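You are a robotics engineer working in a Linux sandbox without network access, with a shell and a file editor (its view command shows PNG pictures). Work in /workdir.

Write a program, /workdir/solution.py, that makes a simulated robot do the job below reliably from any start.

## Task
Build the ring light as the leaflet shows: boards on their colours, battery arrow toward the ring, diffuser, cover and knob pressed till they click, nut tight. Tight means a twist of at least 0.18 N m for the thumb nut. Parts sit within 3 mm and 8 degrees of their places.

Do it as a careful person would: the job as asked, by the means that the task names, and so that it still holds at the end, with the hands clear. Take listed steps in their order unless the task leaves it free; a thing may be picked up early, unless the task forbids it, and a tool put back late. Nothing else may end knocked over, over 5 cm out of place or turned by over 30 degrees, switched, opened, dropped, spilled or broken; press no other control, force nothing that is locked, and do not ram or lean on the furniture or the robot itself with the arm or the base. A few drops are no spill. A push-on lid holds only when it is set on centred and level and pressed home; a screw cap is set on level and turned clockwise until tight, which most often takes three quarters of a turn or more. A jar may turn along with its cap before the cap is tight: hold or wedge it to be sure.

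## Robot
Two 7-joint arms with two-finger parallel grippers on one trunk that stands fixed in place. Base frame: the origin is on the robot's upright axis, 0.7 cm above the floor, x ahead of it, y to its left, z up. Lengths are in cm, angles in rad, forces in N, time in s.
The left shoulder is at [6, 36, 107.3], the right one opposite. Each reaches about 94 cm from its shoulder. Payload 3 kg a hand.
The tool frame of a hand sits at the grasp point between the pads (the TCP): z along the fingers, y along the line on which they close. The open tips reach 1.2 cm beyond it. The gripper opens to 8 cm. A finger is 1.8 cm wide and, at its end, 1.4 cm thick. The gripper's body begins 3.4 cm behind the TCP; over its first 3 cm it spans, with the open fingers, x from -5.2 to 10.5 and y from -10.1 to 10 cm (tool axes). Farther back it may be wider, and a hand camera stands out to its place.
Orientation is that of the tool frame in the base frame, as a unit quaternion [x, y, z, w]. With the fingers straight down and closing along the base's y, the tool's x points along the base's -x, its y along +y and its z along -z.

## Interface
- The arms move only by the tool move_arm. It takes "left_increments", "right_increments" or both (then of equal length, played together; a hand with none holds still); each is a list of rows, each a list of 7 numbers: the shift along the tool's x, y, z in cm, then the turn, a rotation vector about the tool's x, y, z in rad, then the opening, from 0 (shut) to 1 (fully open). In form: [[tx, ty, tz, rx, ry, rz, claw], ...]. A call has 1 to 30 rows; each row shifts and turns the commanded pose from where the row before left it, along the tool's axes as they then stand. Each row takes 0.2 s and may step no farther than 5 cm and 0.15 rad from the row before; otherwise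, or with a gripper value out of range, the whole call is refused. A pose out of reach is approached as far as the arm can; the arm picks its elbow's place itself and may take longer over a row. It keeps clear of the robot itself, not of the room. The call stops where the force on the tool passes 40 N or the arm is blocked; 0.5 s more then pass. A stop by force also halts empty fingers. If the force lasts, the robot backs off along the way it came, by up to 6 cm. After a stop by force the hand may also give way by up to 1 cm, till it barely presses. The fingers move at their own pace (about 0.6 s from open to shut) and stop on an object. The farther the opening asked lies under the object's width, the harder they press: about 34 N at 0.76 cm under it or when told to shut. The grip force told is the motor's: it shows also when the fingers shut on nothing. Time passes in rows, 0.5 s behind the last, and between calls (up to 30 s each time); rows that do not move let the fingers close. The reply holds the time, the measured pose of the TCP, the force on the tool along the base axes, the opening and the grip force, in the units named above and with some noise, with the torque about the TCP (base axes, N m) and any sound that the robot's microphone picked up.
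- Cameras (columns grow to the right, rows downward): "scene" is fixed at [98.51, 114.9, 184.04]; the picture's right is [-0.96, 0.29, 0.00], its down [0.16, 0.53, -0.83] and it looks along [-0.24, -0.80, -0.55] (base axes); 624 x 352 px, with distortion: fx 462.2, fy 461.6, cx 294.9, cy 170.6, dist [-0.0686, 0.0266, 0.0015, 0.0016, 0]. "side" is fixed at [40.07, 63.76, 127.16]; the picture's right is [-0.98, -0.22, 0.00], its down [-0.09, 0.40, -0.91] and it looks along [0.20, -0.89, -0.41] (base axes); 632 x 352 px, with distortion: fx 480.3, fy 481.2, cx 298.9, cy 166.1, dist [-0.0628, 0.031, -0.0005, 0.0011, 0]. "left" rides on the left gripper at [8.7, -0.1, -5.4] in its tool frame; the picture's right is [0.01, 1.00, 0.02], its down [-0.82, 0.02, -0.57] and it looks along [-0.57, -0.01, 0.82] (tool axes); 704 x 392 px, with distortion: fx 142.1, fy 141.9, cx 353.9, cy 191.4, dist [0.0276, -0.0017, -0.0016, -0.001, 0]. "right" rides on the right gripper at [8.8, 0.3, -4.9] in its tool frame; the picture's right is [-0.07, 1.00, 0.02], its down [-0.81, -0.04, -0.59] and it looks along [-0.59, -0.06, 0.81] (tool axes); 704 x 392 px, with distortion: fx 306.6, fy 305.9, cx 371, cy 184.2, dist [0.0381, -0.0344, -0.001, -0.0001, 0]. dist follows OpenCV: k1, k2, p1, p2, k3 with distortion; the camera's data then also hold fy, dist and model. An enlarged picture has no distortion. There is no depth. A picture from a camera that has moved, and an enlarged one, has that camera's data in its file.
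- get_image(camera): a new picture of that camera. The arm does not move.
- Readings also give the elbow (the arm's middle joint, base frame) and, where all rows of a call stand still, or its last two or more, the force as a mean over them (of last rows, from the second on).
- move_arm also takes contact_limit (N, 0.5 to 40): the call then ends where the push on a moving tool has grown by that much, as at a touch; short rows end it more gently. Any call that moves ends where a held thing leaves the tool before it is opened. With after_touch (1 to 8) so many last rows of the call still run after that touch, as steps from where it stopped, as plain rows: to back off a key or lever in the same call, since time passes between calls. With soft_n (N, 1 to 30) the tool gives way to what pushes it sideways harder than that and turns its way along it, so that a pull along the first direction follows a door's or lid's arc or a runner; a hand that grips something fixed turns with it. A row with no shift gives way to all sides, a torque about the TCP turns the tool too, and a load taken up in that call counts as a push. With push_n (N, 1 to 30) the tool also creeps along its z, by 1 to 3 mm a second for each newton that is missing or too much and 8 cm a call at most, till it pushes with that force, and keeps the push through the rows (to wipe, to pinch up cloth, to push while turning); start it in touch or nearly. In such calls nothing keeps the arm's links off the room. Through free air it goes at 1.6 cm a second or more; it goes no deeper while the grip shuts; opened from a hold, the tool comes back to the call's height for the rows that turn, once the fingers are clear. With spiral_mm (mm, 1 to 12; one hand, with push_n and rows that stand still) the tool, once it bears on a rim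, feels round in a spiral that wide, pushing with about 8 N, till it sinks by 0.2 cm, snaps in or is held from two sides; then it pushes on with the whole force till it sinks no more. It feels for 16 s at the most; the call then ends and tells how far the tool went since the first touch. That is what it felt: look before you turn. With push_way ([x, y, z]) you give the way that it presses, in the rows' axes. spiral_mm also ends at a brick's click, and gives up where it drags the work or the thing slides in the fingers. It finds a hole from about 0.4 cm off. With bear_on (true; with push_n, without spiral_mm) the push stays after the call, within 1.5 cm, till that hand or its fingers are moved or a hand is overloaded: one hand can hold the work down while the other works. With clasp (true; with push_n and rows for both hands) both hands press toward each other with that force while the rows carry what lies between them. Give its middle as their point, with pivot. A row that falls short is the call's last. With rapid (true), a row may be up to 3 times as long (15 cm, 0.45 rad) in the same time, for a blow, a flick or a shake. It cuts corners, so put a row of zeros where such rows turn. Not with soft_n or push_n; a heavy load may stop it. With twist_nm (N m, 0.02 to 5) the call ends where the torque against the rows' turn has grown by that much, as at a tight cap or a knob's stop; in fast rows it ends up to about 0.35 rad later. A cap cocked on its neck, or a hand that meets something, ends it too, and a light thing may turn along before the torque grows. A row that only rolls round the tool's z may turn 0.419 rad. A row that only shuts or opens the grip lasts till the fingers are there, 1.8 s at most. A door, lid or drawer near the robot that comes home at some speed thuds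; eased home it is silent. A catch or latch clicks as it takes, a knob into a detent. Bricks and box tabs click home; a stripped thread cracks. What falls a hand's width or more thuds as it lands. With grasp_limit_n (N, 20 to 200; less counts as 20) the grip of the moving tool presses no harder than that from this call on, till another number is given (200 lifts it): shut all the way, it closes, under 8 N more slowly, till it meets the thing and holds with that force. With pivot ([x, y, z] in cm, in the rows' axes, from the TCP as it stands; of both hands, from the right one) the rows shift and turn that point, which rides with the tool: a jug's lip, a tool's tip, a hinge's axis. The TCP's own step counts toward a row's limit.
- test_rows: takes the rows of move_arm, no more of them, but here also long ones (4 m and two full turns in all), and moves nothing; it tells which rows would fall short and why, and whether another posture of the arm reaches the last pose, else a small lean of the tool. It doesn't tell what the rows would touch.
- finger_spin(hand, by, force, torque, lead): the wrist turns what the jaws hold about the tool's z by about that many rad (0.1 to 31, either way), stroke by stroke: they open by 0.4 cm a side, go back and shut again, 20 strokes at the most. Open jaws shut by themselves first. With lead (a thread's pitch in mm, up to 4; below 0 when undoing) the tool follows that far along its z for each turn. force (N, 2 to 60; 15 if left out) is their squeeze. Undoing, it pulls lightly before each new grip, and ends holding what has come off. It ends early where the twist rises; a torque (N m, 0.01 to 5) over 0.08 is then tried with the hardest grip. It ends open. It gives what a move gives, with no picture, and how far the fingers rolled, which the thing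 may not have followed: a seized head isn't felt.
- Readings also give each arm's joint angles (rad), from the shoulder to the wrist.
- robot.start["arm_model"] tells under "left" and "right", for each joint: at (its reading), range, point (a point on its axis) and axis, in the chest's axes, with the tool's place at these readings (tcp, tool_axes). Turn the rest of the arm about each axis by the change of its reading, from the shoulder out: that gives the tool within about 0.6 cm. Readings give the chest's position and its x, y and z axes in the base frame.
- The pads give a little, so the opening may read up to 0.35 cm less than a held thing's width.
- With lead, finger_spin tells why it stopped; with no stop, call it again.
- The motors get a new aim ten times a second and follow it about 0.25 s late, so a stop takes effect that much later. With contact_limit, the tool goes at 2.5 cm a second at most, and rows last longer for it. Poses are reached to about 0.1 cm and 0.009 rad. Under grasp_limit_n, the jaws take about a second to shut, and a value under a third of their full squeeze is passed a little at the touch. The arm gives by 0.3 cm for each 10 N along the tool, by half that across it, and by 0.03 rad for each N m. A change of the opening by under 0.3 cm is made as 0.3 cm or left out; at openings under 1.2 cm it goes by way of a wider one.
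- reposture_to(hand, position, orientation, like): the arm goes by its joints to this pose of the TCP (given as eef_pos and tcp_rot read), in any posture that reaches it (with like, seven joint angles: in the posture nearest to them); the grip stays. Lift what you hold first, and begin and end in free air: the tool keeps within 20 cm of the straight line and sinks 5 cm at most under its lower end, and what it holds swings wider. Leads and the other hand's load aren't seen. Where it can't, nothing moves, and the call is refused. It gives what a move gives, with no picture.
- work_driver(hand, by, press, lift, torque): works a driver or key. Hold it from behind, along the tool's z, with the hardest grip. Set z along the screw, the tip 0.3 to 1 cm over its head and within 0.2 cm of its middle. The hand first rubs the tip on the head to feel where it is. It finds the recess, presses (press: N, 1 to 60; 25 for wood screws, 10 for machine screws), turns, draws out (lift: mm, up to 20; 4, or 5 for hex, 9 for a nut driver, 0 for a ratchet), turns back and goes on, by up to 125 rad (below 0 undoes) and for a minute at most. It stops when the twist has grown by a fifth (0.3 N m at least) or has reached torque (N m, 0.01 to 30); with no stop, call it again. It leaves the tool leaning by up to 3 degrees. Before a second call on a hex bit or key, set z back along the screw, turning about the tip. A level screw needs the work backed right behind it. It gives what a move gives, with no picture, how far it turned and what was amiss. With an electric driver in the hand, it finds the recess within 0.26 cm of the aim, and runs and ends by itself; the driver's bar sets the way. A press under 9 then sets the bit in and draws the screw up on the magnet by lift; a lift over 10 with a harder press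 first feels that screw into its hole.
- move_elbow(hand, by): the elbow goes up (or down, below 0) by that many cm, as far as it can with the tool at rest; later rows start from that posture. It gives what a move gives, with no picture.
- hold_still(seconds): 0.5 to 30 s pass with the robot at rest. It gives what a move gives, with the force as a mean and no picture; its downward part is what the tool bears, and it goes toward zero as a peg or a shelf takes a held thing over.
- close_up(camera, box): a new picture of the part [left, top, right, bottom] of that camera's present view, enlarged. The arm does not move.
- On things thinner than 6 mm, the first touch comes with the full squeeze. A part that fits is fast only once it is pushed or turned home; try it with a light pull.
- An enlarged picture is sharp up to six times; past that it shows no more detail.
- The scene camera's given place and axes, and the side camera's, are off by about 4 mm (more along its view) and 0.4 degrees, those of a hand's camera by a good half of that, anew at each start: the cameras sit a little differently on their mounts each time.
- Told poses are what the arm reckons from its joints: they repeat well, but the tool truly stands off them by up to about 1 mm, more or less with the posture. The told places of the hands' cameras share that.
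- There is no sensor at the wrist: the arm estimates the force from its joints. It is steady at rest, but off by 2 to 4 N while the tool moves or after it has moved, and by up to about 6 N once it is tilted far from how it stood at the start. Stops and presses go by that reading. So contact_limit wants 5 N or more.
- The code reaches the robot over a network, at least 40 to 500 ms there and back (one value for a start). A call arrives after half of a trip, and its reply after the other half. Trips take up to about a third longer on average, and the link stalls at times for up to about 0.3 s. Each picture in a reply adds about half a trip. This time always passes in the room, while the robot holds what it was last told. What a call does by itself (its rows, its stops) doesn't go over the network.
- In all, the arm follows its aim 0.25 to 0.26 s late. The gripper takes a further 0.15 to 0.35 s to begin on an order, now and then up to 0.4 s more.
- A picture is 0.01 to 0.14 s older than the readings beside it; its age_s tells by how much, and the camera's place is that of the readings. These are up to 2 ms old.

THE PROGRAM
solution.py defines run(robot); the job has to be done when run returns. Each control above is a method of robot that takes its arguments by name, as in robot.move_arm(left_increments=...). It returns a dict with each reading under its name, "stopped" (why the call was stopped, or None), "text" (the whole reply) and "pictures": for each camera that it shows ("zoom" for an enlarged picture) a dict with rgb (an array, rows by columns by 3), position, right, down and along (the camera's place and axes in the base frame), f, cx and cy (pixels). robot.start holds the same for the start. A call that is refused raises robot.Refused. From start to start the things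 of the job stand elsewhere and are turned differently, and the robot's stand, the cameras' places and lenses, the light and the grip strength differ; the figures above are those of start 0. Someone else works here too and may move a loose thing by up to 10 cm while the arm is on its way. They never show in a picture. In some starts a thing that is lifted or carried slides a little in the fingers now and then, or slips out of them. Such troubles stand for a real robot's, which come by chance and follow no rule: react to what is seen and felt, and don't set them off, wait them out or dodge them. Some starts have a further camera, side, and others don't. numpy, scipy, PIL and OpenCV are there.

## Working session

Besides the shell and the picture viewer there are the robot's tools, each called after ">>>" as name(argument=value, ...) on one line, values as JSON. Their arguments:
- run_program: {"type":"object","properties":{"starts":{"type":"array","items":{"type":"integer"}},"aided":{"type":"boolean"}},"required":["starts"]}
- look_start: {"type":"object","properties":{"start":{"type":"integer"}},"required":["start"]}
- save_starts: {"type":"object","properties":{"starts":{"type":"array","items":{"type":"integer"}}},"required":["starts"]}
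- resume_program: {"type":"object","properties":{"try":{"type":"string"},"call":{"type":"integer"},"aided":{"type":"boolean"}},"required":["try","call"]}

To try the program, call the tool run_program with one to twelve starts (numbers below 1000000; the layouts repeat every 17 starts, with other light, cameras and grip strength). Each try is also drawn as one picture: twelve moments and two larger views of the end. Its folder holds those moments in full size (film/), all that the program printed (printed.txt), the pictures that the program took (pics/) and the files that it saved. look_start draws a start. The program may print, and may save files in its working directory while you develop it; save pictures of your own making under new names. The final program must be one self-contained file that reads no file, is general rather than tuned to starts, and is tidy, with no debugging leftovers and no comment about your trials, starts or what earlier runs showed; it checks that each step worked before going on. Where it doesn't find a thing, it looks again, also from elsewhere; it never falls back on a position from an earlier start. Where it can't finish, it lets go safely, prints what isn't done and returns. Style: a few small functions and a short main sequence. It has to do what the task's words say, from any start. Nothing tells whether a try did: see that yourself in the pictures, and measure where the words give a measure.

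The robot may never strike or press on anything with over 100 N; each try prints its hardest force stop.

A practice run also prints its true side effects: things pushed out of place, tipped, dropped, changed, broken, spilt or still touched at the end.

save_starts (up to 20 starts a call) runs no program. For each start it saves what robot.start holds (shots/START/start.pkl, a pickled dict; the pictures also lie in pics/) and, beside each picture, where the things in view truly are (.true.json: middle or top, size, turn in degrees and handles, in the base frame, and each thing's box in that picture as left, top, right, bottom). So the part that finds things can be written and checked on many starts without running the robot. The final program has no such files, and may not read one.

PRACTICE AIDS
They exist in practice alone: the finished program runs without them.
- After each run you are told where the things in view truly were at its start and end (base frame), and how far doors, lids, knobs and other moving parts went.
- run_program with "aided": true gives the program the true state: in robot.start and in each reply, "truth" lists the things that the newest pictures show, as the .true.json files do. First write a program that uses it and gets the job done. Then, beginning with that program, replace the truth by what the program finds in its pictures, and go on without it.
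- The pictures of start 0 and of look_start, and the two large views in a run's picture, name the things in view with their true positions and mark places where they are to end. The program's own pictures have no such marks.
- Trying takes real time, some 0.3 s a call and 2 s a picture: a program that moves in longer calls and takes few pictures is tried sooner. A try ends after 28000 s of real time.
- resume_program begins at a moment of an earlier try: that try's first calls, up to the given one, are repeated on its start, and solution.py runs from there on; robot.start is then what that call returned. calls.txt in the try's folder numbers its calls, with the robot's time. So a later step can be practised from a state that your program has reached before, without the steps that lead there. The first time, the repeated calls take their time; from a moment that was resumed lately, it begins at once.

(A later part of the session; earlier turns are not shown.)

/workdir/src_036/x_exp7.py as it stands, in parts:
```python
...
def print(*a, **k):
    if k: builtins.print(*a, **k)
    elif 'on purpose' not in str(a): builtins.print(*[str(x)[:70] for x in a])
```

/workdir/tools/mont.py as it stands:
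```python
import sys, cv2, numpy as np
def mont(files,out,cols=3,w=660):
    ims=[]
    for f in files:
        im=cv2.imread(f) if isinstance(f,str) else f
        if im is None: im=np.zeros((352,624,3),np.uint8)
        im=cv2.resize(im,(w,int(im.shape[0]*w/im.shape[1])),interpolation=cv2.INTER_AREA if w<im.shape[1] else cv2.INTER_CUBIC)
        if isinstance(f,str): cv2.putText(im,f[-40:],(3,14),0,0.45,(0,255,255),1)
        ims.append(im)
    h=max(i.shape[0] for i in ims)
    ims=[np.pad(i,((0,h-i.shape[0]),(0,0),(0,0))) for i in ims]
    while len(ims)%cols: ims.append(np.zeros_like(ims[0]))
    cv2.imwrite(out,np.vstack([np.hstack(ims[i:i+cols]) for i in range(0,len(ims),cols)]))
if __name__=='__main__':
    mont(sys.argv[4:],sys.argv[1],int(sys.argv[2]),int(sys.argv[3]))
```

>>> run_program(starts=[1117,1118,1119,1120,1121,1122,1123,1124,1125,1126,1127,1128])

```text
start 1117: the program ran to its end; ended at 1474 s after 929 calls; force stops 0; side effects: none; picture: runs/039_start1117/film.png
truly, at the start (base frame, cm): ring light housing middle [76.9, -21.7, 77.4], turned -81.0 degrees; yellow light board middle [70.6, -53.4, 76.7], turned -125.0 degrees; blue light board middle [61.3, -55.0, 76.7], turned 78.0 degrees; yellow light board middle [77.8, -56.1, 76.7], turned -131.0 degrees; blue light board middle [87.8, -53.5, 76.7], turned -92.0 degrees; battery pack middle [62.8, -39.1, 76.8], turned 56.0 degrees; phone cradle middle [61.7, -6.5, 77.7], turned 91.0 degrees; battery cover middle [86.6, -34.5, 77.0], turned 91.0 degrees; diffuser ring middle [75.7, 8.8, 76.9], turned -54.0 degrees; thumb nut middle [59.8, -27.5, 76.6], turned -13.0 degrees; dimmer knob middle [85.7, -44.5, 76.6], turned 131.0 degrees
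truly, at the end (base frame, cm): ring light housing middle [78.0, -21.3, 77.4], turned -66.0 degrees; yellow light board middle [69.2, -19.0, 77.6], turned 115.0 degrees; blue light board middle [78.4, -22.4, 77.6], turned -156.0 degrees; yellow light board middle [81.9, -13.1, 77.6], turned -66.0 degrees; blue light board middle [72.8, -9.7, 77.6], turned 24.0 degrees; battery pack middle [81.5, -28.9, 77.8], turned -66.0 degrees; phone cradle middle [75.6, -16.0, 79.0], turned 114.0 degrees; battery cover middle [81.5, -29.0, 78.0], turned 114.0 degrees; diffuser ring middle [75.6, -16.0, 77.8], turned -39.0 degrees; thumb nut middle [75.6, -16.0, 78.6], turned -62.0 degrees; dimmer knob middle [83.7, -34.0, 77.9], turned 105.0 degrees; pair of orange shorts middle [71.4, 43.4, 94.9], its own corners (two of the hem, then the upper outer ends) [[67.2, 44.4, 91.7], [67.7, 32.5, 91.7], [78.6, 31.5, 92.0], [81.1, 45.6, 91.8]], the middle of its top edge [73.7, 35.7, 91.7], 18% lying open
The ring light is built.

start 1118: the program ran to its end; ended at 1973 s after 1006 calls; force stops 0; side effects: none; picture: runs/039_start1118/film.png
truly, at the start (base frame, cm): ring light housing middle [74.6, -22.6, 76.3], turned -88.0 degrees; yellow light board middle [70.0, -53.0, 75.5], turned -64.0 degrees; blue light board middle [86.9, -53.3, 75.5], turned 123.0 degrees; yellow light board middle [62.1, -54.9, 75.5], turned -84.0 degrees; blue light board middle [77.9, -54.0, 75.5], turned 82.0 degrees; battery pack middle [64.3, -34.8, 75.7], turned 51.0 degrees; phone cradle middle [61.3, -2.6, 76.7], turned 145.0 degrees; battery cover middle [85.3, -34.1, 75.9], turned 94.0 degrees; diffuser ring middle [75.2, 10.9, 75.7], turned 108.0 degrees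; thumb nut middle [62.2, -28.3, 75.4], turned 128.0 degrees; dimmer knob middle [85.3, -43.1, 75.4], turned 136.0 degrees
truly, at the end (base frame, cm): ring light housing middle [75.2, -22.5, 76.3], turned -82.0 degrees; yellow light board middle [82.2, -14.9, 76.5], turned -82.0 degrees; blue light board middle [73.1, -8.0, 76.5], turned 8.0 degrees; yellow light board middle [66.4, -17.0, 76.5], turned 98.0 degrees; blue light board middle [75.3, -23.9, 76.5], turned -173.0 degrees; battery pack middle [76.5, -31.9, 76.7], turned -82.0 degrees; phone cradle middle [74.3, -15.9, 78.1], turned 98.0 degrees; battery cover middle [76.5, -31.9, 76.9], turned 98.0 degrees; diffuser ring middle [74.3, -16.0, 76.8], turned 106.0 degrees; thumb nut middle [74.3, -16.0, 77.7], turned 24.0 degrees; dimmer knob middle [77.3, -38.1, 76.9], turned -156.0 degrees; pair of orange shorts middle [69.2, 44.8, 93.5], its own corners (two of the hem, then the upper outer ends) [[65.0, 45.7, 90.3], [65.7, 33.8, 90.3], [76.6, 33.0, 90.6], [78.8, 47.2, 90.4]], the middle of its top edge [71.6, 37.1, 90.3], 18% lying open
truly, parts that move: top sink unit drawer slides from 0 (shut) to 475 (open) mm: 0 at the start, 0 to 0 on the way, 0 at the end
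The ring light is built.

start 1119: the program ran to its end; ended at 1899 s after 1073 calls; force stops 0; side effects: none; picture: runs/039_start1119/film.png
truly, at the start (base frame, cm): ring light housing middle [73.5, -21.3, 77.5], turned -82.0 degrees; yellow light board middle [85.9, -51.4, 76.7], turned -86.0 degrees; blue light board middle [78.7, -51.5, 76.7], turned 92.0 degrees; yellow light board middle [62.5, -54.4, 76.7], turned 93.0 degrees; blue light board middle [69.3, -55.0, 76.7], turned -92.0 degrees; battery pack middle [61.3, -40.3, 76.9], turned -36.0 degrees; phone cradle middle [59.8, -6.7, 77.8], turned 77.0 degrees; battery cover middle [83.8, -33.4, 77.1], turned -85.0 degrees; diffuser ring middle [74.6, 10.4, 77.0], turned -2.0 degrees; thumb nut middle [61.6, -28.5, 76.6], turned -115.0 degrees; dimmer knob middle [84.7, -40.7, 76.7], turned -43.0 degrees; green backdrop board middle [81.6, -20.0, 75.5], turned -88.0 degrees; ring light leaflet middle [98.1, -19.5, 88.5], turned -88.0 degrees; pair of orange shorts middle [68.1, 44.3, 94.9], its own corners (two of the hem, then the upper outer ends) [[63.9, 45.2, 91.7], [64.7, 33.3, 91.7], [75.5, 32.6, 92.0], [77.7, 46.7, 91.8]], the middle of its top edge [70.5, 36.6, 91.7], 18% lying open
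truly, at the end (base frame, cm): ring light housing middle [73.2, -21.2, 77.5], turned -82.0 degrees; yellow light board middle [79.3, -14.4, 77.7], turned -81.0 degrees; blue light board middle [73.3, -22.4, 77.7], turned -171.0 degrees; yellow light board middle [65.4, -16.5, 77.7], turned 98.0 degrees; blue light board middle [71.3, -8.5, 77.7], turned 9.0 degrees; battery pack middle [74.4, -29.5, 77.9], turned -82.0 degrees; phone cradle middle [72.3, -15.4, 79.1], turned 99.0 degrees; battery cover middle [74.4, -29.5, 78.0], turned -81.0 degrees; diffuser ring middle [72.3, -15.4, 77.9], turned -10.0 degrees; thumb nut middle [72.3, -15.4, 78.7], turned 41.0 degrees; dimmer knob middle [75.2, -35.0, 78.0], turned 51.0 degrees; pair of orange shorts middle [68.1, 44.3, 94.9], its own corners (two of the hem, then the upper outer ends) [[63.9, 45.2, 91.7], [64.7, 33.3, 91.7], [75.5, 32.6, 92.0], [77.7, 46.7, 91.8]], the middle of its top edge [70.5, 36.6, 91.7], 18% lying open
truly, parts that move: top sink unit drawer slides from 0 (shut) to 475 (open) mm: 0 at the start, 0 to 0 on the way, 0 at the end
cradle: the cradle is no longer where it was
The ring light is built.

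start 1120: the program ran to its end; ended at 1632 s after 1190 calls; force stops 0; side effects: none; picture: runs/039_start1120/film.png
truly, at the start (base frame, cm): ring light housing middle [74.7, -25.8, 78.0], turned -78.0 degrees; yellow light board middle [63.3, -52.5, 77.2], turned 83.0 degrees; blue light board middle [88.7, -54.0, 77.2], turned 132.0 degrees; yellow light board middle [69.8, -53.7, 77.2], turned -95.0 degrees; blue light board middle [80.2, -53.1, 77.2], turned -75.0 degrees; battery pack middle [62.8, -35.8, 77.4], turned 45.0 degrees; phone cradle middle [61.3, -3.1, 78.4], turned 172.0 degrees; battery cover middle [87.1, -33.9, 77.6], turned 91.0 degrees; diffuser ring middle [77.1, 7.1, 77.4], turned -137.0 degrees; thumb nut middle [61.0, -30.0, 77.1], turned 162.0 degrees; dimmer knob middle [85.8, -43.5, 77.1], turned -138.0 degrees
truly, at the end (base frame, cm): ring light housing middle [74.6, -25.8, 78.0], turned -78.0 degrees; yellow light board middle [65.6, -21.1, 78.2], turned 103.0 degrees; blue light board middle [74.9, -27.1, 78.2], turned -167.0 degrees; yellow light board middle [80.9, -17.7, 78.2], turned -77.0 degrees; blue light board middle [71.5, -11.7, 78.2], turned 13.0 degrees; battery pack middle [76.7, -35.0, 78.4], turned -78.0 degrees; phone cradle middle [73.2, -19.4, 79.8], turned 102.0 degrees; battery cover middle [76.7, -35.0, 78.7], turned -78.0 degrees; diffuser ring middle [73.2, -19.4, 78.5], turned -139.0 degrees; thumb nut middle [73.2, -19.4, 79.4], turned -54.0 degrees; dimmer knob middle [78.0, -41.0, 78.6], turned -55.0 degrees; pair of orange shorts middle [71.2, 43.8, 95.3], its own corners (two of the hem, then the upper outer ends) [[67.0, 44.8, 92.1], [67.6, 32.9, 92.1], [78.5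, 32.0, 92.4], [80.8, 46.1, 92.2]], the middle of its top edge [73.5, 36.1, 92.1], 18% lying open
The ring light is built.

start 1121: the program ran to its end; ended at 1268 s after 856 calls; force stops 0; side effects: none; picture: runs/039_start1121/film.png
truly, at the start (base frame, cm): ring light housing middle [74.2, -20.8, 76.1], turned -96.0 degrees; yellow light board middle [87.5, -53.5, 75.3], turned 78.0 degrees; blue light board middle [63.3, -53.9, 75.3], turned -57.0 degrees; yellow light board middle [71.0, -53.1, 75.3], turned -84.0 degrees; blue light board middle [78.7, -51.3, 75.3], turned -97.0 degrees; battery pack middle [61.7, -38.2, 75.5], turned 26.0 degrees; phone cradle middle [59.4, -4.9, 76.4], turned -114.0 degrees; battery cover middle [84.2, -34.3, 75.7], turned 76.0 degrees; diffuser ring middle [72.7, 10.5, 75.6], turned -62.0 degrees; thumb nut middle [59.0, -25.4, 75.2], turned -10.0 degrees; dimmer knob middle [87.8, -39.9, 75.3], turned 48.0 degrees; green backdrop board middle [82.2, -19.1, 74.1], turned -88.0 degrees
truly, at the end (base frame, cm): ring light housing middle [74.3, -20.9, 76.1], turned -95.0 degrees; yellow light board middle [67.5, -14.2, 76.3], turned 86.0 degrees; blue light board middle [74.2, -22.1, 76.3], turned 176.0 degrees; yellow light board middle [82.0, -15.4, 76.3], turned -95.0 degrees; blue light board middle [75.3, -7.5, 76.3], turned -5.0 degrees; battery pack middle [73.6, -29.6, 76.5], turned -95.0 degrees; phone cradle middle [74.7, -14.8, 77.8], turned -94.0 degrees; battery cover middle [73.5, -29.7, 76.7], turned 85.0 degrees; diffuser ring middle [74.7, -14.8, 76.6], turned -67.0 degrees; thumb nut middle [74.7, -14.8, 77.4], turned 128.0 degrees; dimmer knob middle [73.1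, -35.4, 76.7], turned 133.0 degrees; pair of orange shorts middle [68.3, 45.1, 93.5], its own corners (two of the hem, then the upper outer ends) [[64.1, 46.0, 90.3], [64.9, 34.0, 90.3], [75.8, 33.4, 90.6], [77.9, 47.6, 90.4]], the middle of its top edge [70.8, 37.4, 90.3], 18% lying open
truly, parts that move: top sink unit drawer slides from 0 (shut) to 475 (open) mm: 0 at the start, 0 to 0 on the way, 0 at the end
yellow board: the yellow board has slipped
The ring light is built.

start 1122: the program ran to its end; ended at 1708 s after 900 calls; force stops 0; side effects: none; picture: runs/039_start1122/film.png
truly, at the start (base frame, cm): ring light housing middle [70.3, -29.4, 76.4], turned -95.0 degrees; yellow light board middle [62.2, -57.7, 75.6], turned 82.0 degrees; blue light board middle [55.7, -55.7, 75.6], turned -120.0 degrees; yellow light board middle [79.7, -57.5, 75.6], turned 80.0 degrees; blue light board middle [69.2, -57.7, 75.6], turned 67.0 degrees; battery pack middle [54.9, -41.7, 75.8], turned 121.0 degrees; phone cradle middle [57.0, -11.2, 76.8], turned -169.0 degrees; battery cover middle [80.0, -40.5, 76.0], turned 85.0 degrees; diffuser ring middle [72.5, 0.8, 75.8], turned 27.0 degrees; thumb nut middle [54.7, -30.6, 75.5], turned -134.0 degrees; dimmer knob middle [77.7, -49.0, 75.5], turned -40.0 degrees; pair of orange shorts middle [73.1, 37.9, 93.6], its own corners (two of the hem, then the upper outer ends) [[69.0, 39.4, 90.4], [68.2, 27.5, 90.5], [78.9, 25.4, 90.8], [82.9, 39.2, 90.6]], the middle of its top edge [74.5, 30.0, 90.5], 18% lying open; green backdrop board middle [78.3, -27.6, 74.2], turned -95.0 degrees
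truly, at the end (base frame, cm): ring light housing middle [70.5, -29.5, 76.4], turned -95.0 degrees; yellow light board middle [79.1, -23.5, 76.6], turned -95.0 degrees; blue light board middle [70.3, -30.7, 76.6], turned 175.0 degrees; yellow light board middle [63.1, -22.1, 76.6], turned 85.0 degrees; blue light board middle [71.8, -14.9, 76.6], turned -5.0 degrees; battery pack middle [69.6, -39.0, 76.8], turned -95.0 degrees; phone cradle middle [71.0, -22.8, 78.2], turned 85.0 degrees; battery cover middle [69.6, -38.9, 77.0], turned 85.0 degrees; diffuser ring middle [71.1, -22.8, 76.9], turned 27.0 degrees; thumb nut middle [71.1, -22.8, 77.8], turned 99.0 degrees; dimmer knob middle [69.0, -45.2, 77.0], turned -15.0 degrees; pair of orange shorts middle [73.1, 37.9, 93.6], its own corners (two of the hem, then the upper outer ends) [[69.0, 39.4, 90.4], [68.2, 27.5, 90.5], [78.9, 25.4, 90.8], [82.9, 39.2, 90.6]], the middle of its top edge [74.5, 30.0, 90.5], 18% lying open; green backdrop board middle [78.4, -27.6, 74.2], turned -95.0 degrees
The ring light is built.

start 1123: the program ran to its end; ended at 1532 s after 1040 calls; force stops 0; side effects: none; picture: runs/039_start1123/film.png
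truly, at the start (base frame, cm): ring light housing middle [73.9, -18.3, 76.6], turned -81.0 degrees; yellow light board middle [88.2, -46.5, 75.8], turned 59.0 degrees; blue light board middle [64.3, -50.4, 75.8], turned 98.0 degrees; yellow light board middle [80.9, -49.1, 75.8], turned 85.0 degrees; blue light board middle [72.7, -50.0, 75.8], turned 97.0 degrees; battery pack middle [64.5, -36.4, 76.0], turned 4.0 degrees; phone cradle middle [59.7, -1.2, 77.0], turned -42.0 degrees; battery cover middle [85.3, -29.5, 76.2], turned 77.0 degrees; diffuser ring middle [70.6, 15.7, 76.0], turned 95.0 degrees; thumb nut middle [59.1, -23.1, 75.7], turned -12.0 degrees; dimmer knob middle [89.7, -34.4, 75.7], turned -24.0 degrees
truly, at the end (base frame, cm): ring light housing middle [73.7, -18.4, 76.6], turned -81.0 degrees; yellow light board middle [80.5, -10.8, 76.8], turned -82.0 degrees; blue light board middle [71.5, -4.3, 76.8], turned 10.0 degrees; yellow light board middle [65.0, -13.1, 76.8], turned 99.0 degrees; blue light board middle [73.8, -19.7, 76.8], turned -171.0 degrees; battery pack middle [75.1, -27.5, 77.0], turned -81.0 degrees; phone cradle middle [72.7, -11.9, 78.4], turned -81.0 degrees; battery cover middle [75.1, -27.6, 77.2], turned 99.0 degrees; diffuser ring middle [72.8, -11.9, 77.1], turned 94.0 degrees; thumb nut middle [72.8, -11.9, 78.0], turned -145.0 degrees; dimmer knob middle [76.1, -33.6, 77.2], turned 61.0 degrees; pair of orange shorts middle [65.3, 49.1, 93.9], its own corners (two of the hem, then the upper outer ends) [[61.0, 49.7, 90.7], [62.5, 37.9, 90.7], [73.4, 37.8, 91.0], [74.7, 52.1, 90.8]], the middle of its top edge [68.1, 41.6, 90.7], 18% lying open
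The ring light is built.

start 1124: the program ran to its end; ended at 1749 s after 1000 calls; force stops 0; side effects: none; picture: runs/039_start1124/film.png
truly, at the start (base frame, cm): ring light housing middle [72.5, -24.4, 76.4], turned -100.0 degrees; yellow light board middle [67.4, -51.8, 75.5], turned -113.0 degrees; blue light board middle [58.5, -51.1, 75.5], turned 81.0 degrees; yellow light board middle [73.7, -53.3, 75.5], turned 73.0 degrees; blue light board middle [82.4, -53.0, 75.5], turned 113.0 degrees; battery pack middle [59.7, -39.1, 75.7], turned -80.0 degrees; phone cradle middle [61.9, -4.1, 76.8], turned -149.0 degrees; battery cover middle [83.2, -35.3, 76.0], turned 84.0 degrees; diffuser ring middle [76.6, 7.1, 75.8], turned 16.0 degrees; thumb nut middle [60.7, -27.2, 75.4], turned 35.0 degrees; dimmer knob middle [81.3, -43.0, 75.5], turned 87.0 degrees; pair of orange shorts middle [74.0, 39.7, 93.6], its own corners (two of the hem, then the upper outer ends) [[70.0, 41.1, 90.4], [69.4, 29.1, 90.4], [80.2, 27.3, 90.7], [83.8, 41.1, 90.5]], the middle of its top edge [75.6, 31.8, 90.4], 18% lying open
truly, at the end (base frame, cm): ring light housing middle [72.8, -24.4, 76.4], turned -98.0 degrees; yellow light board middle [81.6, -18.8, 76.6], turned -97.0 degrees; blue light board middle [72.5, -25.7, 76.6], turned 173.0 degrees; yellow light board middle [65.6, -16.7, 76.6], turned 83.0 degrees; blue light board middle [74.7, -9.7, 76.6], turned -8.0 degrees; battery pack middle [71.5, -33.9, 76.8], turned -98.0 degrees; phone cradle middle [73.7, -17.7, 78.2], turned -97.0 degrees; battery cover middle [71.5, -33.9, 77.0], turned 82.0 degrees; diffuser ring middle [73.7, -17.7, 76.9], turned 14.0 degrees; thumb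 nut middle [73.7, -17.7, 77.8], turned -174.0 degrees; dimmer knob middle [70.7, -40.2, 77.0], turned 110.0 degrees; pair of orange shorts middle [74.0, 39.7, 93.6], its own corners (two of the hem, then the upper outer ends) [[70.0, 41.1, 90.4], [69.4, 29.1, 90.4], [80.2, 27.3, 90.7], [83.8, 41.1, 90.5]], the middle of its top edge [75.6, 31.8, 90.4], 18% lying open
The ring light is built.

start 1125: the program ran to its end; ended at 1886 s after 978 calls; force stops 0; side effects: none; picture: runs/039_start1125/film.png
truly, at the start (base frame, cm): ring light housing middle [71.3, -28.2, 76.2], turned -93.0 degrees; yellow light board middle [64.3, -57.2, 75.4], turned 92.0 degrees; blue light board middle [55.9, -54.7, 75.4], turned 107.0 degrees; yellow light board middle [82.5, -57.0, 75.4], turned -80.0 degrees; blue light board middle [71.4, -55.3, 75.4], turned 97.0 degrees; battery pack middle [57.2, -41.6, 75.6], turned 97.0 degrees; phone cradle middle [57.8, -8.6, 76.6], turned -149.0 degrees; battery cover middle [81.5, -38.7, 75.8], turned 87.0 degrees; diffuser ring middle [74.6, 4.1, 75.7], turned -64.0 degrees; thumb nut middle [55.9, -33.2, 75.3], turned -71.0 degrees; dimmer knob middle [82.7, -45.5, 75.3], turned -89.0 degrees; pair of orange shorts middle [71.7, 38.2, 93.4], its own corners (two of the hem, then the upper outer ends) [[67.6, 39.5, 90.2], [67.2, 27.6, 90.3], [78.0, 25.9, 90.6], [81.5, 39.8, 90.4]], the middle of its top edge [73.4, 30.4, 90.3], 18% lying open; green backdrop board middle [79.2, -26.0, 74.0], turned -93.0 degrees
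truly, at the end (base frame, cm): ring light housing middle [71.8, -28.1, 76.2], turned -90.0 degrees; yellow light board middle [63.6, -21.5, 76.5], turned 90.0 degrees; blue light board middle [71.7, -29.5, 76.5], turned -179.0 degrees; yellow light board middle [79.8, -21.3, 76.5], turned -90.0 degrees; blue light board middle [71.6, -13.2, 76.5], turned 1.0 degrees; battery pack middle [71.9, -37.9, 76.7], turned -89.0 degrees; phone cradle middle [71.7, -21.3, 78.1], turned 91.0 degrees; battery cover middle [71.8, -37.9, 76.9], turned 90.0 degrees; diffuser ring middle [71.7, -21.3, 76.8], turned -63.0 degrees; thumb nut middle [71.7, -21.3, 77.7], turned -3.0 degrees; dimmer knob middle [71.9, -44.2, 76.9], turned -13.0 degrees; pair of orange shorts middle [71.7, 38.2, 93.4], its own corners (two of the hem, then the upper outer ends) [[67.6, 39.5, 90.2], [67.2, 27.6, 90.3], [78.0, 25.9, 90.6], [81.5, 39.8, 90.4]], the middle of its top edge [73.4, 30.4, 90.3], 18% lying open; green backdrop board middle [79.4, -26.0, 74.0], turned -93.0 degrees
truly, parts that move: top sink unit drawer slides from 0 (shut) to 475 (open) mm: 0 at the start, 0 to 0 on the way, 0 at the end
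cradle: stopped in row 18 (right hand): the held thing left the tool; the commanded pose is now the measured one
The ring light is built.

start 1126: the program ran to its end; ended at 1469 s after 951 calls; force stops 0; side effects: none; picture: runs/039_start1126/film.png
truly, at the start (base frame, cm): ring light housing middle [72.1, -26.2, 76.3], turned -85.0 degrees; yellow light board middle [65.6, -56.7, 75.6], turned 118.0 degrees; blue light board middle [58.3, -56.8, 75.6], turned -37.0 degrees; yellow light board middle [72.9, -57.0, 75.6], turned 92.0 degrees; blue light board middle [82.1, -57.3, 75.6], turned 79.0 degrees; battery pack middle [60.4, -42.8, 75.8], turned -153.0 degrees; phone cradle middle [60.1, -10.1, 76.7], turned 179.0 degrees; battery cover middle [81.9, -39.6, 76.0], turned 69.0 degrees; diffuser ring middle [74.1, 4.7, 75.8], turned -10.0 degrees; thumb nut middle [59.8, -32.6, 75.5], turned 180.0 degrees; dimmer knob middle [82.0, -47.2, 75.5], turned -103.0 degrees; green backdrop board middle [81.3, -24.9, 74.3], turned -92.0 degrees
truly, at the end (base frame, cm): ring light housing middle [72.4, -26.4, 76.3], turned -83.0 degrees; yellow light board middle [78.8, -19.5, 76.5], turned -82.0 degrees; blue light board middle [70.7, -13.2, 76.5], turned 7.0 degrees; yellow light board middle [64.5, -21.3, 76.5], turned 97.0 degrees; blue light board middle [72.5, -27.6, 76.5], turned -173.0 degrees; battery pack middle [73.4, -35.0, 76.7], turned -83.0 degrees; phone cradle middle [71.6, -20.4, 78.0], turned 97.0 degrees; battery cover middle [73.5, -35.0, 76.9], turned 97.0 degrees; diffuser ring middle [71.6, -20.4, 76.8], turned -2.0 degrees; thumb nut middle [71.6, -20.4, 77.6], turned -7.0 degrees; dimmer knob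 middle [74.2, -40.6, 76.9], turned -51.0 degrees; pair of orange shorts middle [72.6, 40.2, 93.7], its own corners (two of the hem, then the upper outer ends) [[68.5, 41.4, 90.5], [68.4, 29.5, 90.5], [79.1, 28.0, 90.8], [82.4, 42.0, 90.6]], the middle of its top edge [74.4, 32.4, 90.5], 18% lying open
The ring light is built.

start 1127: the program ran to its end; ended at 1401 s after 883 calls; force stops 0; side effects: none; picture: runs/039_start1127/film.png
truly, at the start (base frame, cm): ring light housing middle [70.4, -27.7, 76.4], turned -91.0 degrees; yellow light board middle [64.7, -56.7, 75.7], turned -85.0 degrees; blue light board middle [54.4, -55.4, 75.7], turned 76.0 degrees; yellow light board middle [71.9, -55.5, 75.7], turned -80.0 degrees; blue light board middle [79.4, -55.8, 75.7], turned -54.0 degrees; battery pack middle [59.3, -39.1, 75.8], turned -132.0 degrees; phone cradle middle [60.0, -5.2, 76.7], turned -153.0 degrees; battery cover middle [80.9, -38.2, 76.0], turned 86.0 degrees; diffuser ring middle [72.9, 7.2, 75.9], turned -100.0 degrees; thumb nut middle [56.8, -28.6, 75.6], turned -74.0 degrees; dimmer knob middle [81.3, -45.7, 75.6], turned 72.0 degrees
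truly, at the end (base frame, cm): ring light housing middle [70.6, -27.8, 76.4], turned -88.0 degrees; yellow light board middle [63.4, -22.4, 76.6], turned 93.0 degrees; blue light board middle [70.6, -29.0, 76.6], turned -177.0 degrees; yellow light board middle [77.4, -21.7, 76.6], turned -88.0 degrees; blue light board middle [70.1, -15.0, 76.6], turned 3.0 degrees; battery pack middle [71.0, -36.2, 76.8], turned -87.0 degrees; phone cradle middle [70.4, -22.0, 78.0], turned 92.0 degrees; battery cover middle [71.0, -36.1, 77.0], turned 92.0 degrees; diffuser ring middle [70.4, -22.0, 76.8], turned -93.0 degrees; thumb nut middle [70.4, -22.0, 77.6], turned 118.0 degrees; dimmer knob middle [71.2, -41.6, 76.9], turned 169.0 degrees; pair of orange shorts middle [72.3, 40.0, 93.8], its own corners (two of the hem, then the upper outer ends) [[68.2, 41.3, 90.6], [67.9, 29.3, 90.6], [78.6, 27.7, 90.9], [82.0, 41.6, 90.7]], the middle of its top edge [74.0, 32.2, 90.6], 18% lying open; green backdrop board middle [79.2, -24.6, 74.4], turned -94.0 degrees
truly, parts that move: top sink unit drawer slides from 0 (shut) to 475 (open) mm: 0 at the start, 0 to 0 on the way, 0 at the end
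The ring light is built.

start 1128: the program ran to its end; ended at 1570 s after 1015 calls; force stops 0; side effects: none; picture: runs/039_start1128/film.png
truly, at the start (base frame, cm): ring light housing middle [76.5, -15.4, 77.9], turned -97.0 degrees; yellow light board middle [88.7, -46.8, 77.1], turned 126.0 degrees; blue light board middle [73.3, -48.0, 77.1], turned -97.0 degrees; yellow light board middle [79.8, -46.5, 77.1], turned 92.0 degrees; blue light board middle [63.8, -48.5, 77.1], turned 61.0 degrees; battery pack middle [66.7, -29.5, 77.3], turned -19.0 degrees; phone cradle middle [61.5, 3.1, 78.2], turned -31.0 degrees; battery cover middle [84.3, -27.1, 77.5], turned 73.0 degrees; diffuser ring middle [75.0, 14.6, 77.3], turned 75.0 degrees; thumb nut middle [64.9, -21.8, 77.0], turned -86.0 degrees; dimmer knob middle [86.6, -34.3, 77.1], turned 121.0 degrees; pair of orange shorts middle [66.9, 48.4, 95.2], its own corners (two of the hem, then the upper outer ends) [[62.6, 49.1, 92.0], [64.0, 37.2, 92.0], [74.9, 37.0, 92.3], [76.4, 51.3, 92.1]], the middle of its top edge [69.7, 40.8, 92.0], 18% lying open
truly, at the end (base frame, cm): ring light housing middle [76.9, -15.4, 77.9], turned -93.0 degrees; yellow light board middle [69.9, -9.0, 78.1], turned 87.0 degrees; blue light board middle [77.6, -2.1, 78.1], turned -2.0 degrees; yellow light board middle [84.6, -9.6, 78.1], turned -93.0 degrees; blue light board middle [76.9, -16.6, 78.1], turned 178.0 degrees; battery pack middle [76.5, -24.2, 78.3], turned -93.0 degrees; phone cradle middle [77.2, -9.4, 79.6], turned -93.0 degrees; battery cover middle [76.5, -24.2, 78.5], turned 87.0 degrees; diffuser ring middle [77.3, -9.3, 78.3], turned 75.0 degrees; thumb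 nut middle [77.3, -9.3, 79.1], turned 174.0 degrees; dimmer knob middle [76.2, -29.9, 78.4], turned -167.0 degrees; pair of orange shorts middle [66.9, 48.4, 95.2], its own corners (two of the hem, then the upper outer ends) [[62.6, 49.1, 92.0], [64.0, 37.2, 92.0], [74.9, 37.0, 92.3], [76.4, 51.3, 92.1]], the middle of its top edge [69.7, 40.8, 92.0], 18% lying open
The ring light is built.
```

```bash
cd /workdir; cmp solution.py out/solution_039_final.py && echo same; python3 - <<'E'
import numpy as np
# true end poses (x y z yaw): housing, yellow, blue, yellow, blue, battery, cradle, cover, diffuser, nut, knob
D={1117:"78.0 -21.3 77.4 -66;69.2 -19.0 77.6 115;78.4 -22.4 77.6 -156;81.9 -13.1 77.6 -66;72.8 -9.7 77.6 24;81.5 -28.9 77.8 -66;75.6 -16.0 79.0 114;81.5 -29.0 78.0 114;75.6 -16.0 77.8 -39;75.6 -16.0 78.6 -62;83.7 -34.0 77.9 105",
1118:"75.2 -22.5 76.3 -82;82.2 -14.9 76.5 -82;73.1 -8.0 76.5 8;66.4 -17.0 76.5 98;75.3 -23.9 76.5 -173;76.5 -31.9 76.7 -82;74.3 -15.9 78.1 98;76.5 -31.9 76.9 98;74.3 -16.0 76.8 106;74.3 -16.0 77.7 24;77.3 -38.1 76.9 -156",
1119:"73.2 -21.2 77.5 -82;79.3 -14.4 77.7 -81;73.3 -22.4 77.7 -171;65.4 -16.5 77.7 98;71.3 -8.5 77.7 9;74.4 -29.5 77.9 -82;72.3 -15.4 79.1 99;74.4 -29.5 78.0 -81;72.3 -15.4 77.9 -10;72.3 -15.4 78.7 41;75.2 -35.0 78.0 51",
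1120:"74.6 -25.8 78.0 -78;65.6 -21.1 78.2 103;74.9 -27.1 78.2 -167;80.9 -17.7 78.2 -77;71.5 -11.7 78.2 13;76.7 -35.0 78.4 -78;73.2 -19.4 79.8 102;76.7 -35.0 78.7 -78;73.2 -19.4 78.5 -139;73.2 -19.4 79.4 -54;78.0 -41.0 78.6 -55",
1121:"74.3 -20.9 76.1 -95;67.5 -14.2 76.3 86;74.2 -22.1 76.3 176;82.0 -15.4 76.3 -95;75.3 -7.5 76.3 -5;73.6 -29.6 76.5 -95;74.7 -14.8 77.8 -94;73.5 -29.7 76.7 85;74.7 -14.8 76.6 -67;74.7 -14.8 77.4 128;73.1 -35.4 76.7 133",
1122:"70.5 -29.5 76.4 -95;79.1 -23.5 76.6 -95;70.3 -30.7 76.6 175;63.1 -22.1 76.6 85;71.8 -14.9 76.6 -5;69.6 -39.0 76.8 -95;71.0 -22.8 78.2 85;69.6 -38.9 77.0 85;71.1 -22.8 76.9 27;71.1 -22.8 77.8 99;69.0 -45.2 77.0 -15",
1123:"73.7 -18.4 76.6 -81;80.5 -10.8 76.8 -82;71.5 -4.3 76.8 10;65.0 -13.1 76.8 99;73.8 -19.7 76.8 -171;75.1 -27.5 77.0 -81;72.7 -11.9 78.4 -81;75.1 -27.6 77.2 99;72.8 -11.9 77.1 94;72.8 -11.9 78.0 -145;76.1 -33.6 77.2 61",
1124:"72.8 -24.4 76.4 -98;81.6 -18.8 76.6 -97;72.5 -25.7 76.6 173;65.6 -16.7 76.6 83;74.7 -9.7 76.6 -8;71.5 -33.9 76.8 -98;73.7 -17.7 78.2 -97;71.5 -33.9 77.0 82;73.7 -17.7 76.9 14;73.7 -17.7 77.8 -174;70.7 -40.2 77.0 110",
1125:"71.8 -28.1 76.2 -90;63.6 -21.5 76.5 90;71.7 -29.5 76.5 -179;79.8 -21.3 76.5 -90;71.6 -13.2 76.5 1;71.9 -37.9 76.7 -89;71.7 -21.3 78.1 91;71.8 -37.9 76.9 90;71.7 -21.3 76.8 -63;71.7 -21.3 77.7 -3;71.9 -44.2 76.9 -13",
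1126:"72.4 -26.4 76.3 -83;78.8 -19.5 76.5 -82;70.7 -13.2 76.5 7;64.5 -21.3 76.5 97;72.5 -27.6 76.5 -173;73.4 -35.0 76.7 -83;71.6 -20.4 78.0 97;73.5 -35.0 76.9 97;71.6 -20.4 76.8 -2;71.6 -20.4 77.6 -7;74.2 -40.6 76.9 -51",
1127:"70.6 -27.8 76.4 -88;63.4 -22.4 76.6 93;70.6 -29.0 76.6 -177;77.4 -21.7 76.6 -88;70.1 -15.0 76.6 3;71.0 -36.2 76.8 -87;70.4 -22.0 78.0 92;71.0 -36.1 77.0 92;70.4 -22.0 76.8 -93;70.4 -22.0 77.6 118;71.2 -41.6 76.9 169",
1128:"76.9 -15.4 77.9 -93;69.9 -9.0 78.1 87;77.6 -2.1 78.1 -2;84.6 -9.6 78.1 -93;76.9 -16.6 78.1 178;76.5 -24.2 78.3 -93;77.2 -9.4 79.6 -93;76.5 -24.2 78.5 87;77.3 -9.3 78.3 75;77.3 -9.3 79.1 174;76.2 -29.9 78.4 -167"}
w=lambda a,p:(a+p/2)%p-p/2
for k,v in D.items():
    A=np.array([r.split() for r in v.split(';')],float); H=A[0]; c=A[1:5,:2].mean(0)
    u=A[10,:2]-c; s=np.hypot(*u)/21.2; u/=np.hypot(*u); n=np.array([-u[1],u[0]]); o=H[:2]-6.3*s*u
    L=np.c_[(A[1:,:2]-o)@u,(A[1:,:2]-o)@n]; L[:4]=abs(L[:4])
    N=s*np.array([[0,7.55],[7.55,0],[0,7.55],[7.55,0],[15.3,0],[0,0],[15.3,0],[0,0],[0,0],[21.2,0]])
    Z=s*(np.array([1.85]*4+[2.05,3.4,2.25,2.1,2.95,2.2])-1.625)
    d=A[1:,3]-H[3]; ang=[w(d[0],180),w(d[1]-90,180),w(d[2],180),w(d[3]-90,180),w(d[4],360),w(d[5],180),w(d[6],180)]
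    print(k,'scale %.2f'%s,'worst xy %.1f mm'%(10*np.hypot(*(L-N).T).max()),'worst z %.1f mm'%(10*abs(A[1:,2]-H[2]-Z).max()),'worst turn %.0f deg'%max(map(abs,ang)))
E
ls runs/039_start1117/film | tail -4; python3 tools/mont.py /tmp/m.png 4 400 $(for n in $(seq 1117 1128); do ls runs/039_start$n/pics/*_zoom.png | sort -V | tail -3 | head -1; done)
```

```text
same
1117 scale 0.93 worst xy 1.7 mm worst z 0.5 mm worst turn 1 deg
1118 scale 1.05 worst xy 1.2 mm worst z 0.7 mm worst turn 1 deg
1119 scale 0.93 worst xy 0.9 mm worst z 0.8 mm worst turn 1 deg
1120 scale 1.04 worst xy 1.1 mm worst z 0.5 mm worst turn 1 deg
1121 scale 0.97 worst xy 1.3 mm worst z 0.4 mm worst turn 1 deg
1122 scale 1.06 worst xy 1.4 mm worst z 0.8 mm worst turn 0 deg
1123 scale 1.03 worst xy 1.3 mm worst z 0.5 mm worst turn 1 deg
1124 scale 1.07 worst xy 1.3 mm worst z 1.0 mm worst turn 1 deg
1125 scale 1.08 worst xy 1.5 mm worst z 0.9 mm worst turn 1 deg
1126 scale 0.96 worst xy 1.0 mm worst z 0.5 mm worst turn 1 deg
1127 scale 0.92 worst xy 1.2 mm worst z 0.4 mm worst turn 1 deg
1128 scale 0.97 worst xy 1.4 mm worst z 0.9 mm worst turn 1 deg
08_874s.png
09_1081s.png
10_1273s.png
11_1474s.png
```

View /tmp/m.png

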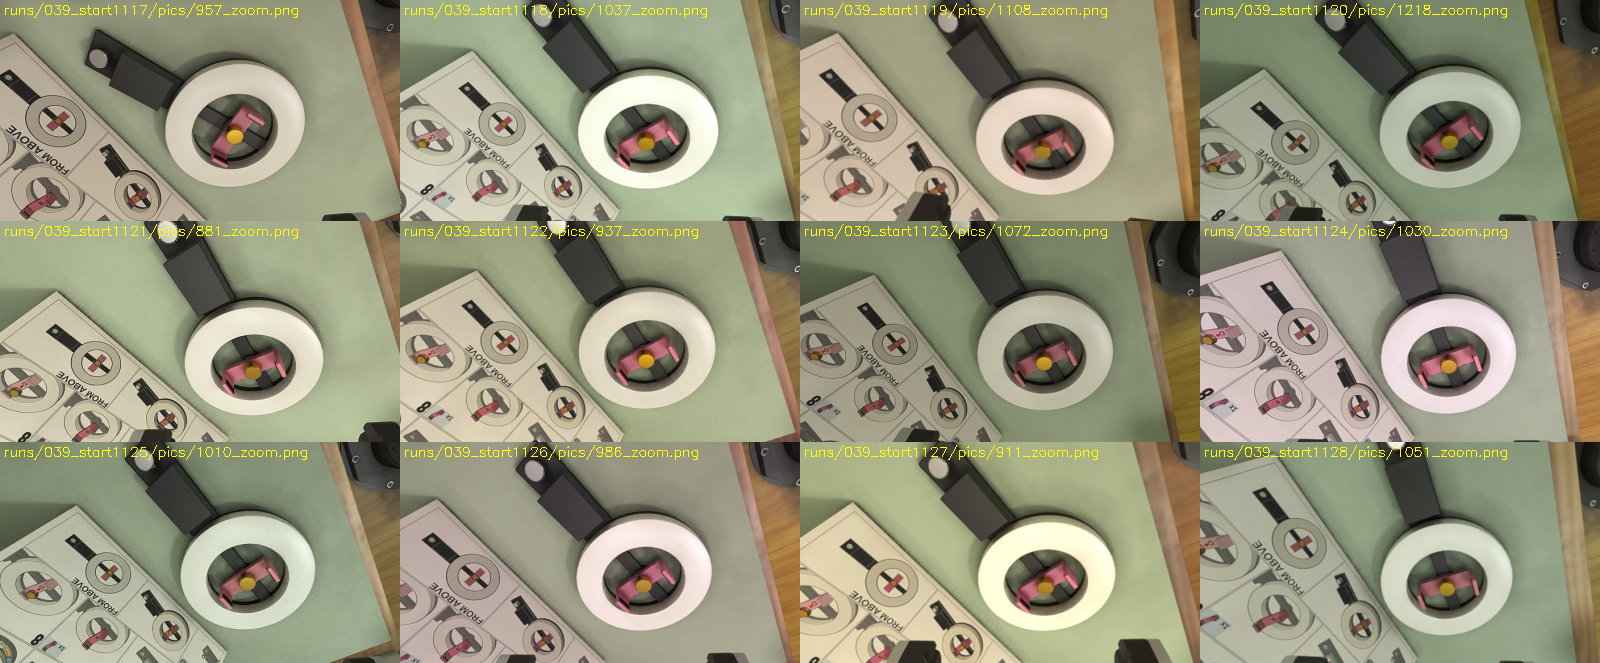

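View /workdir/runs/039_start1117/film.png

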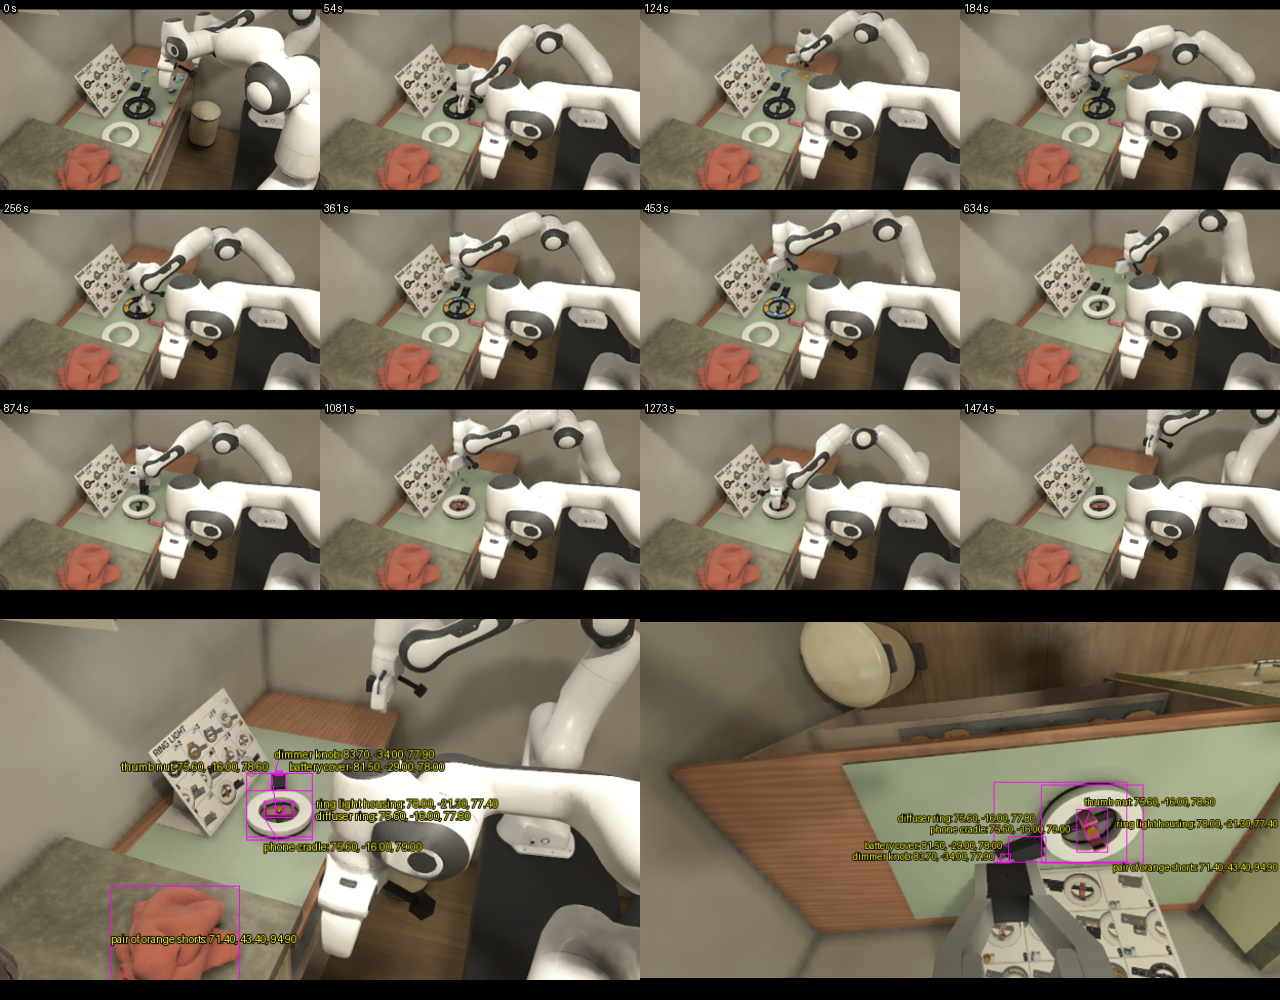

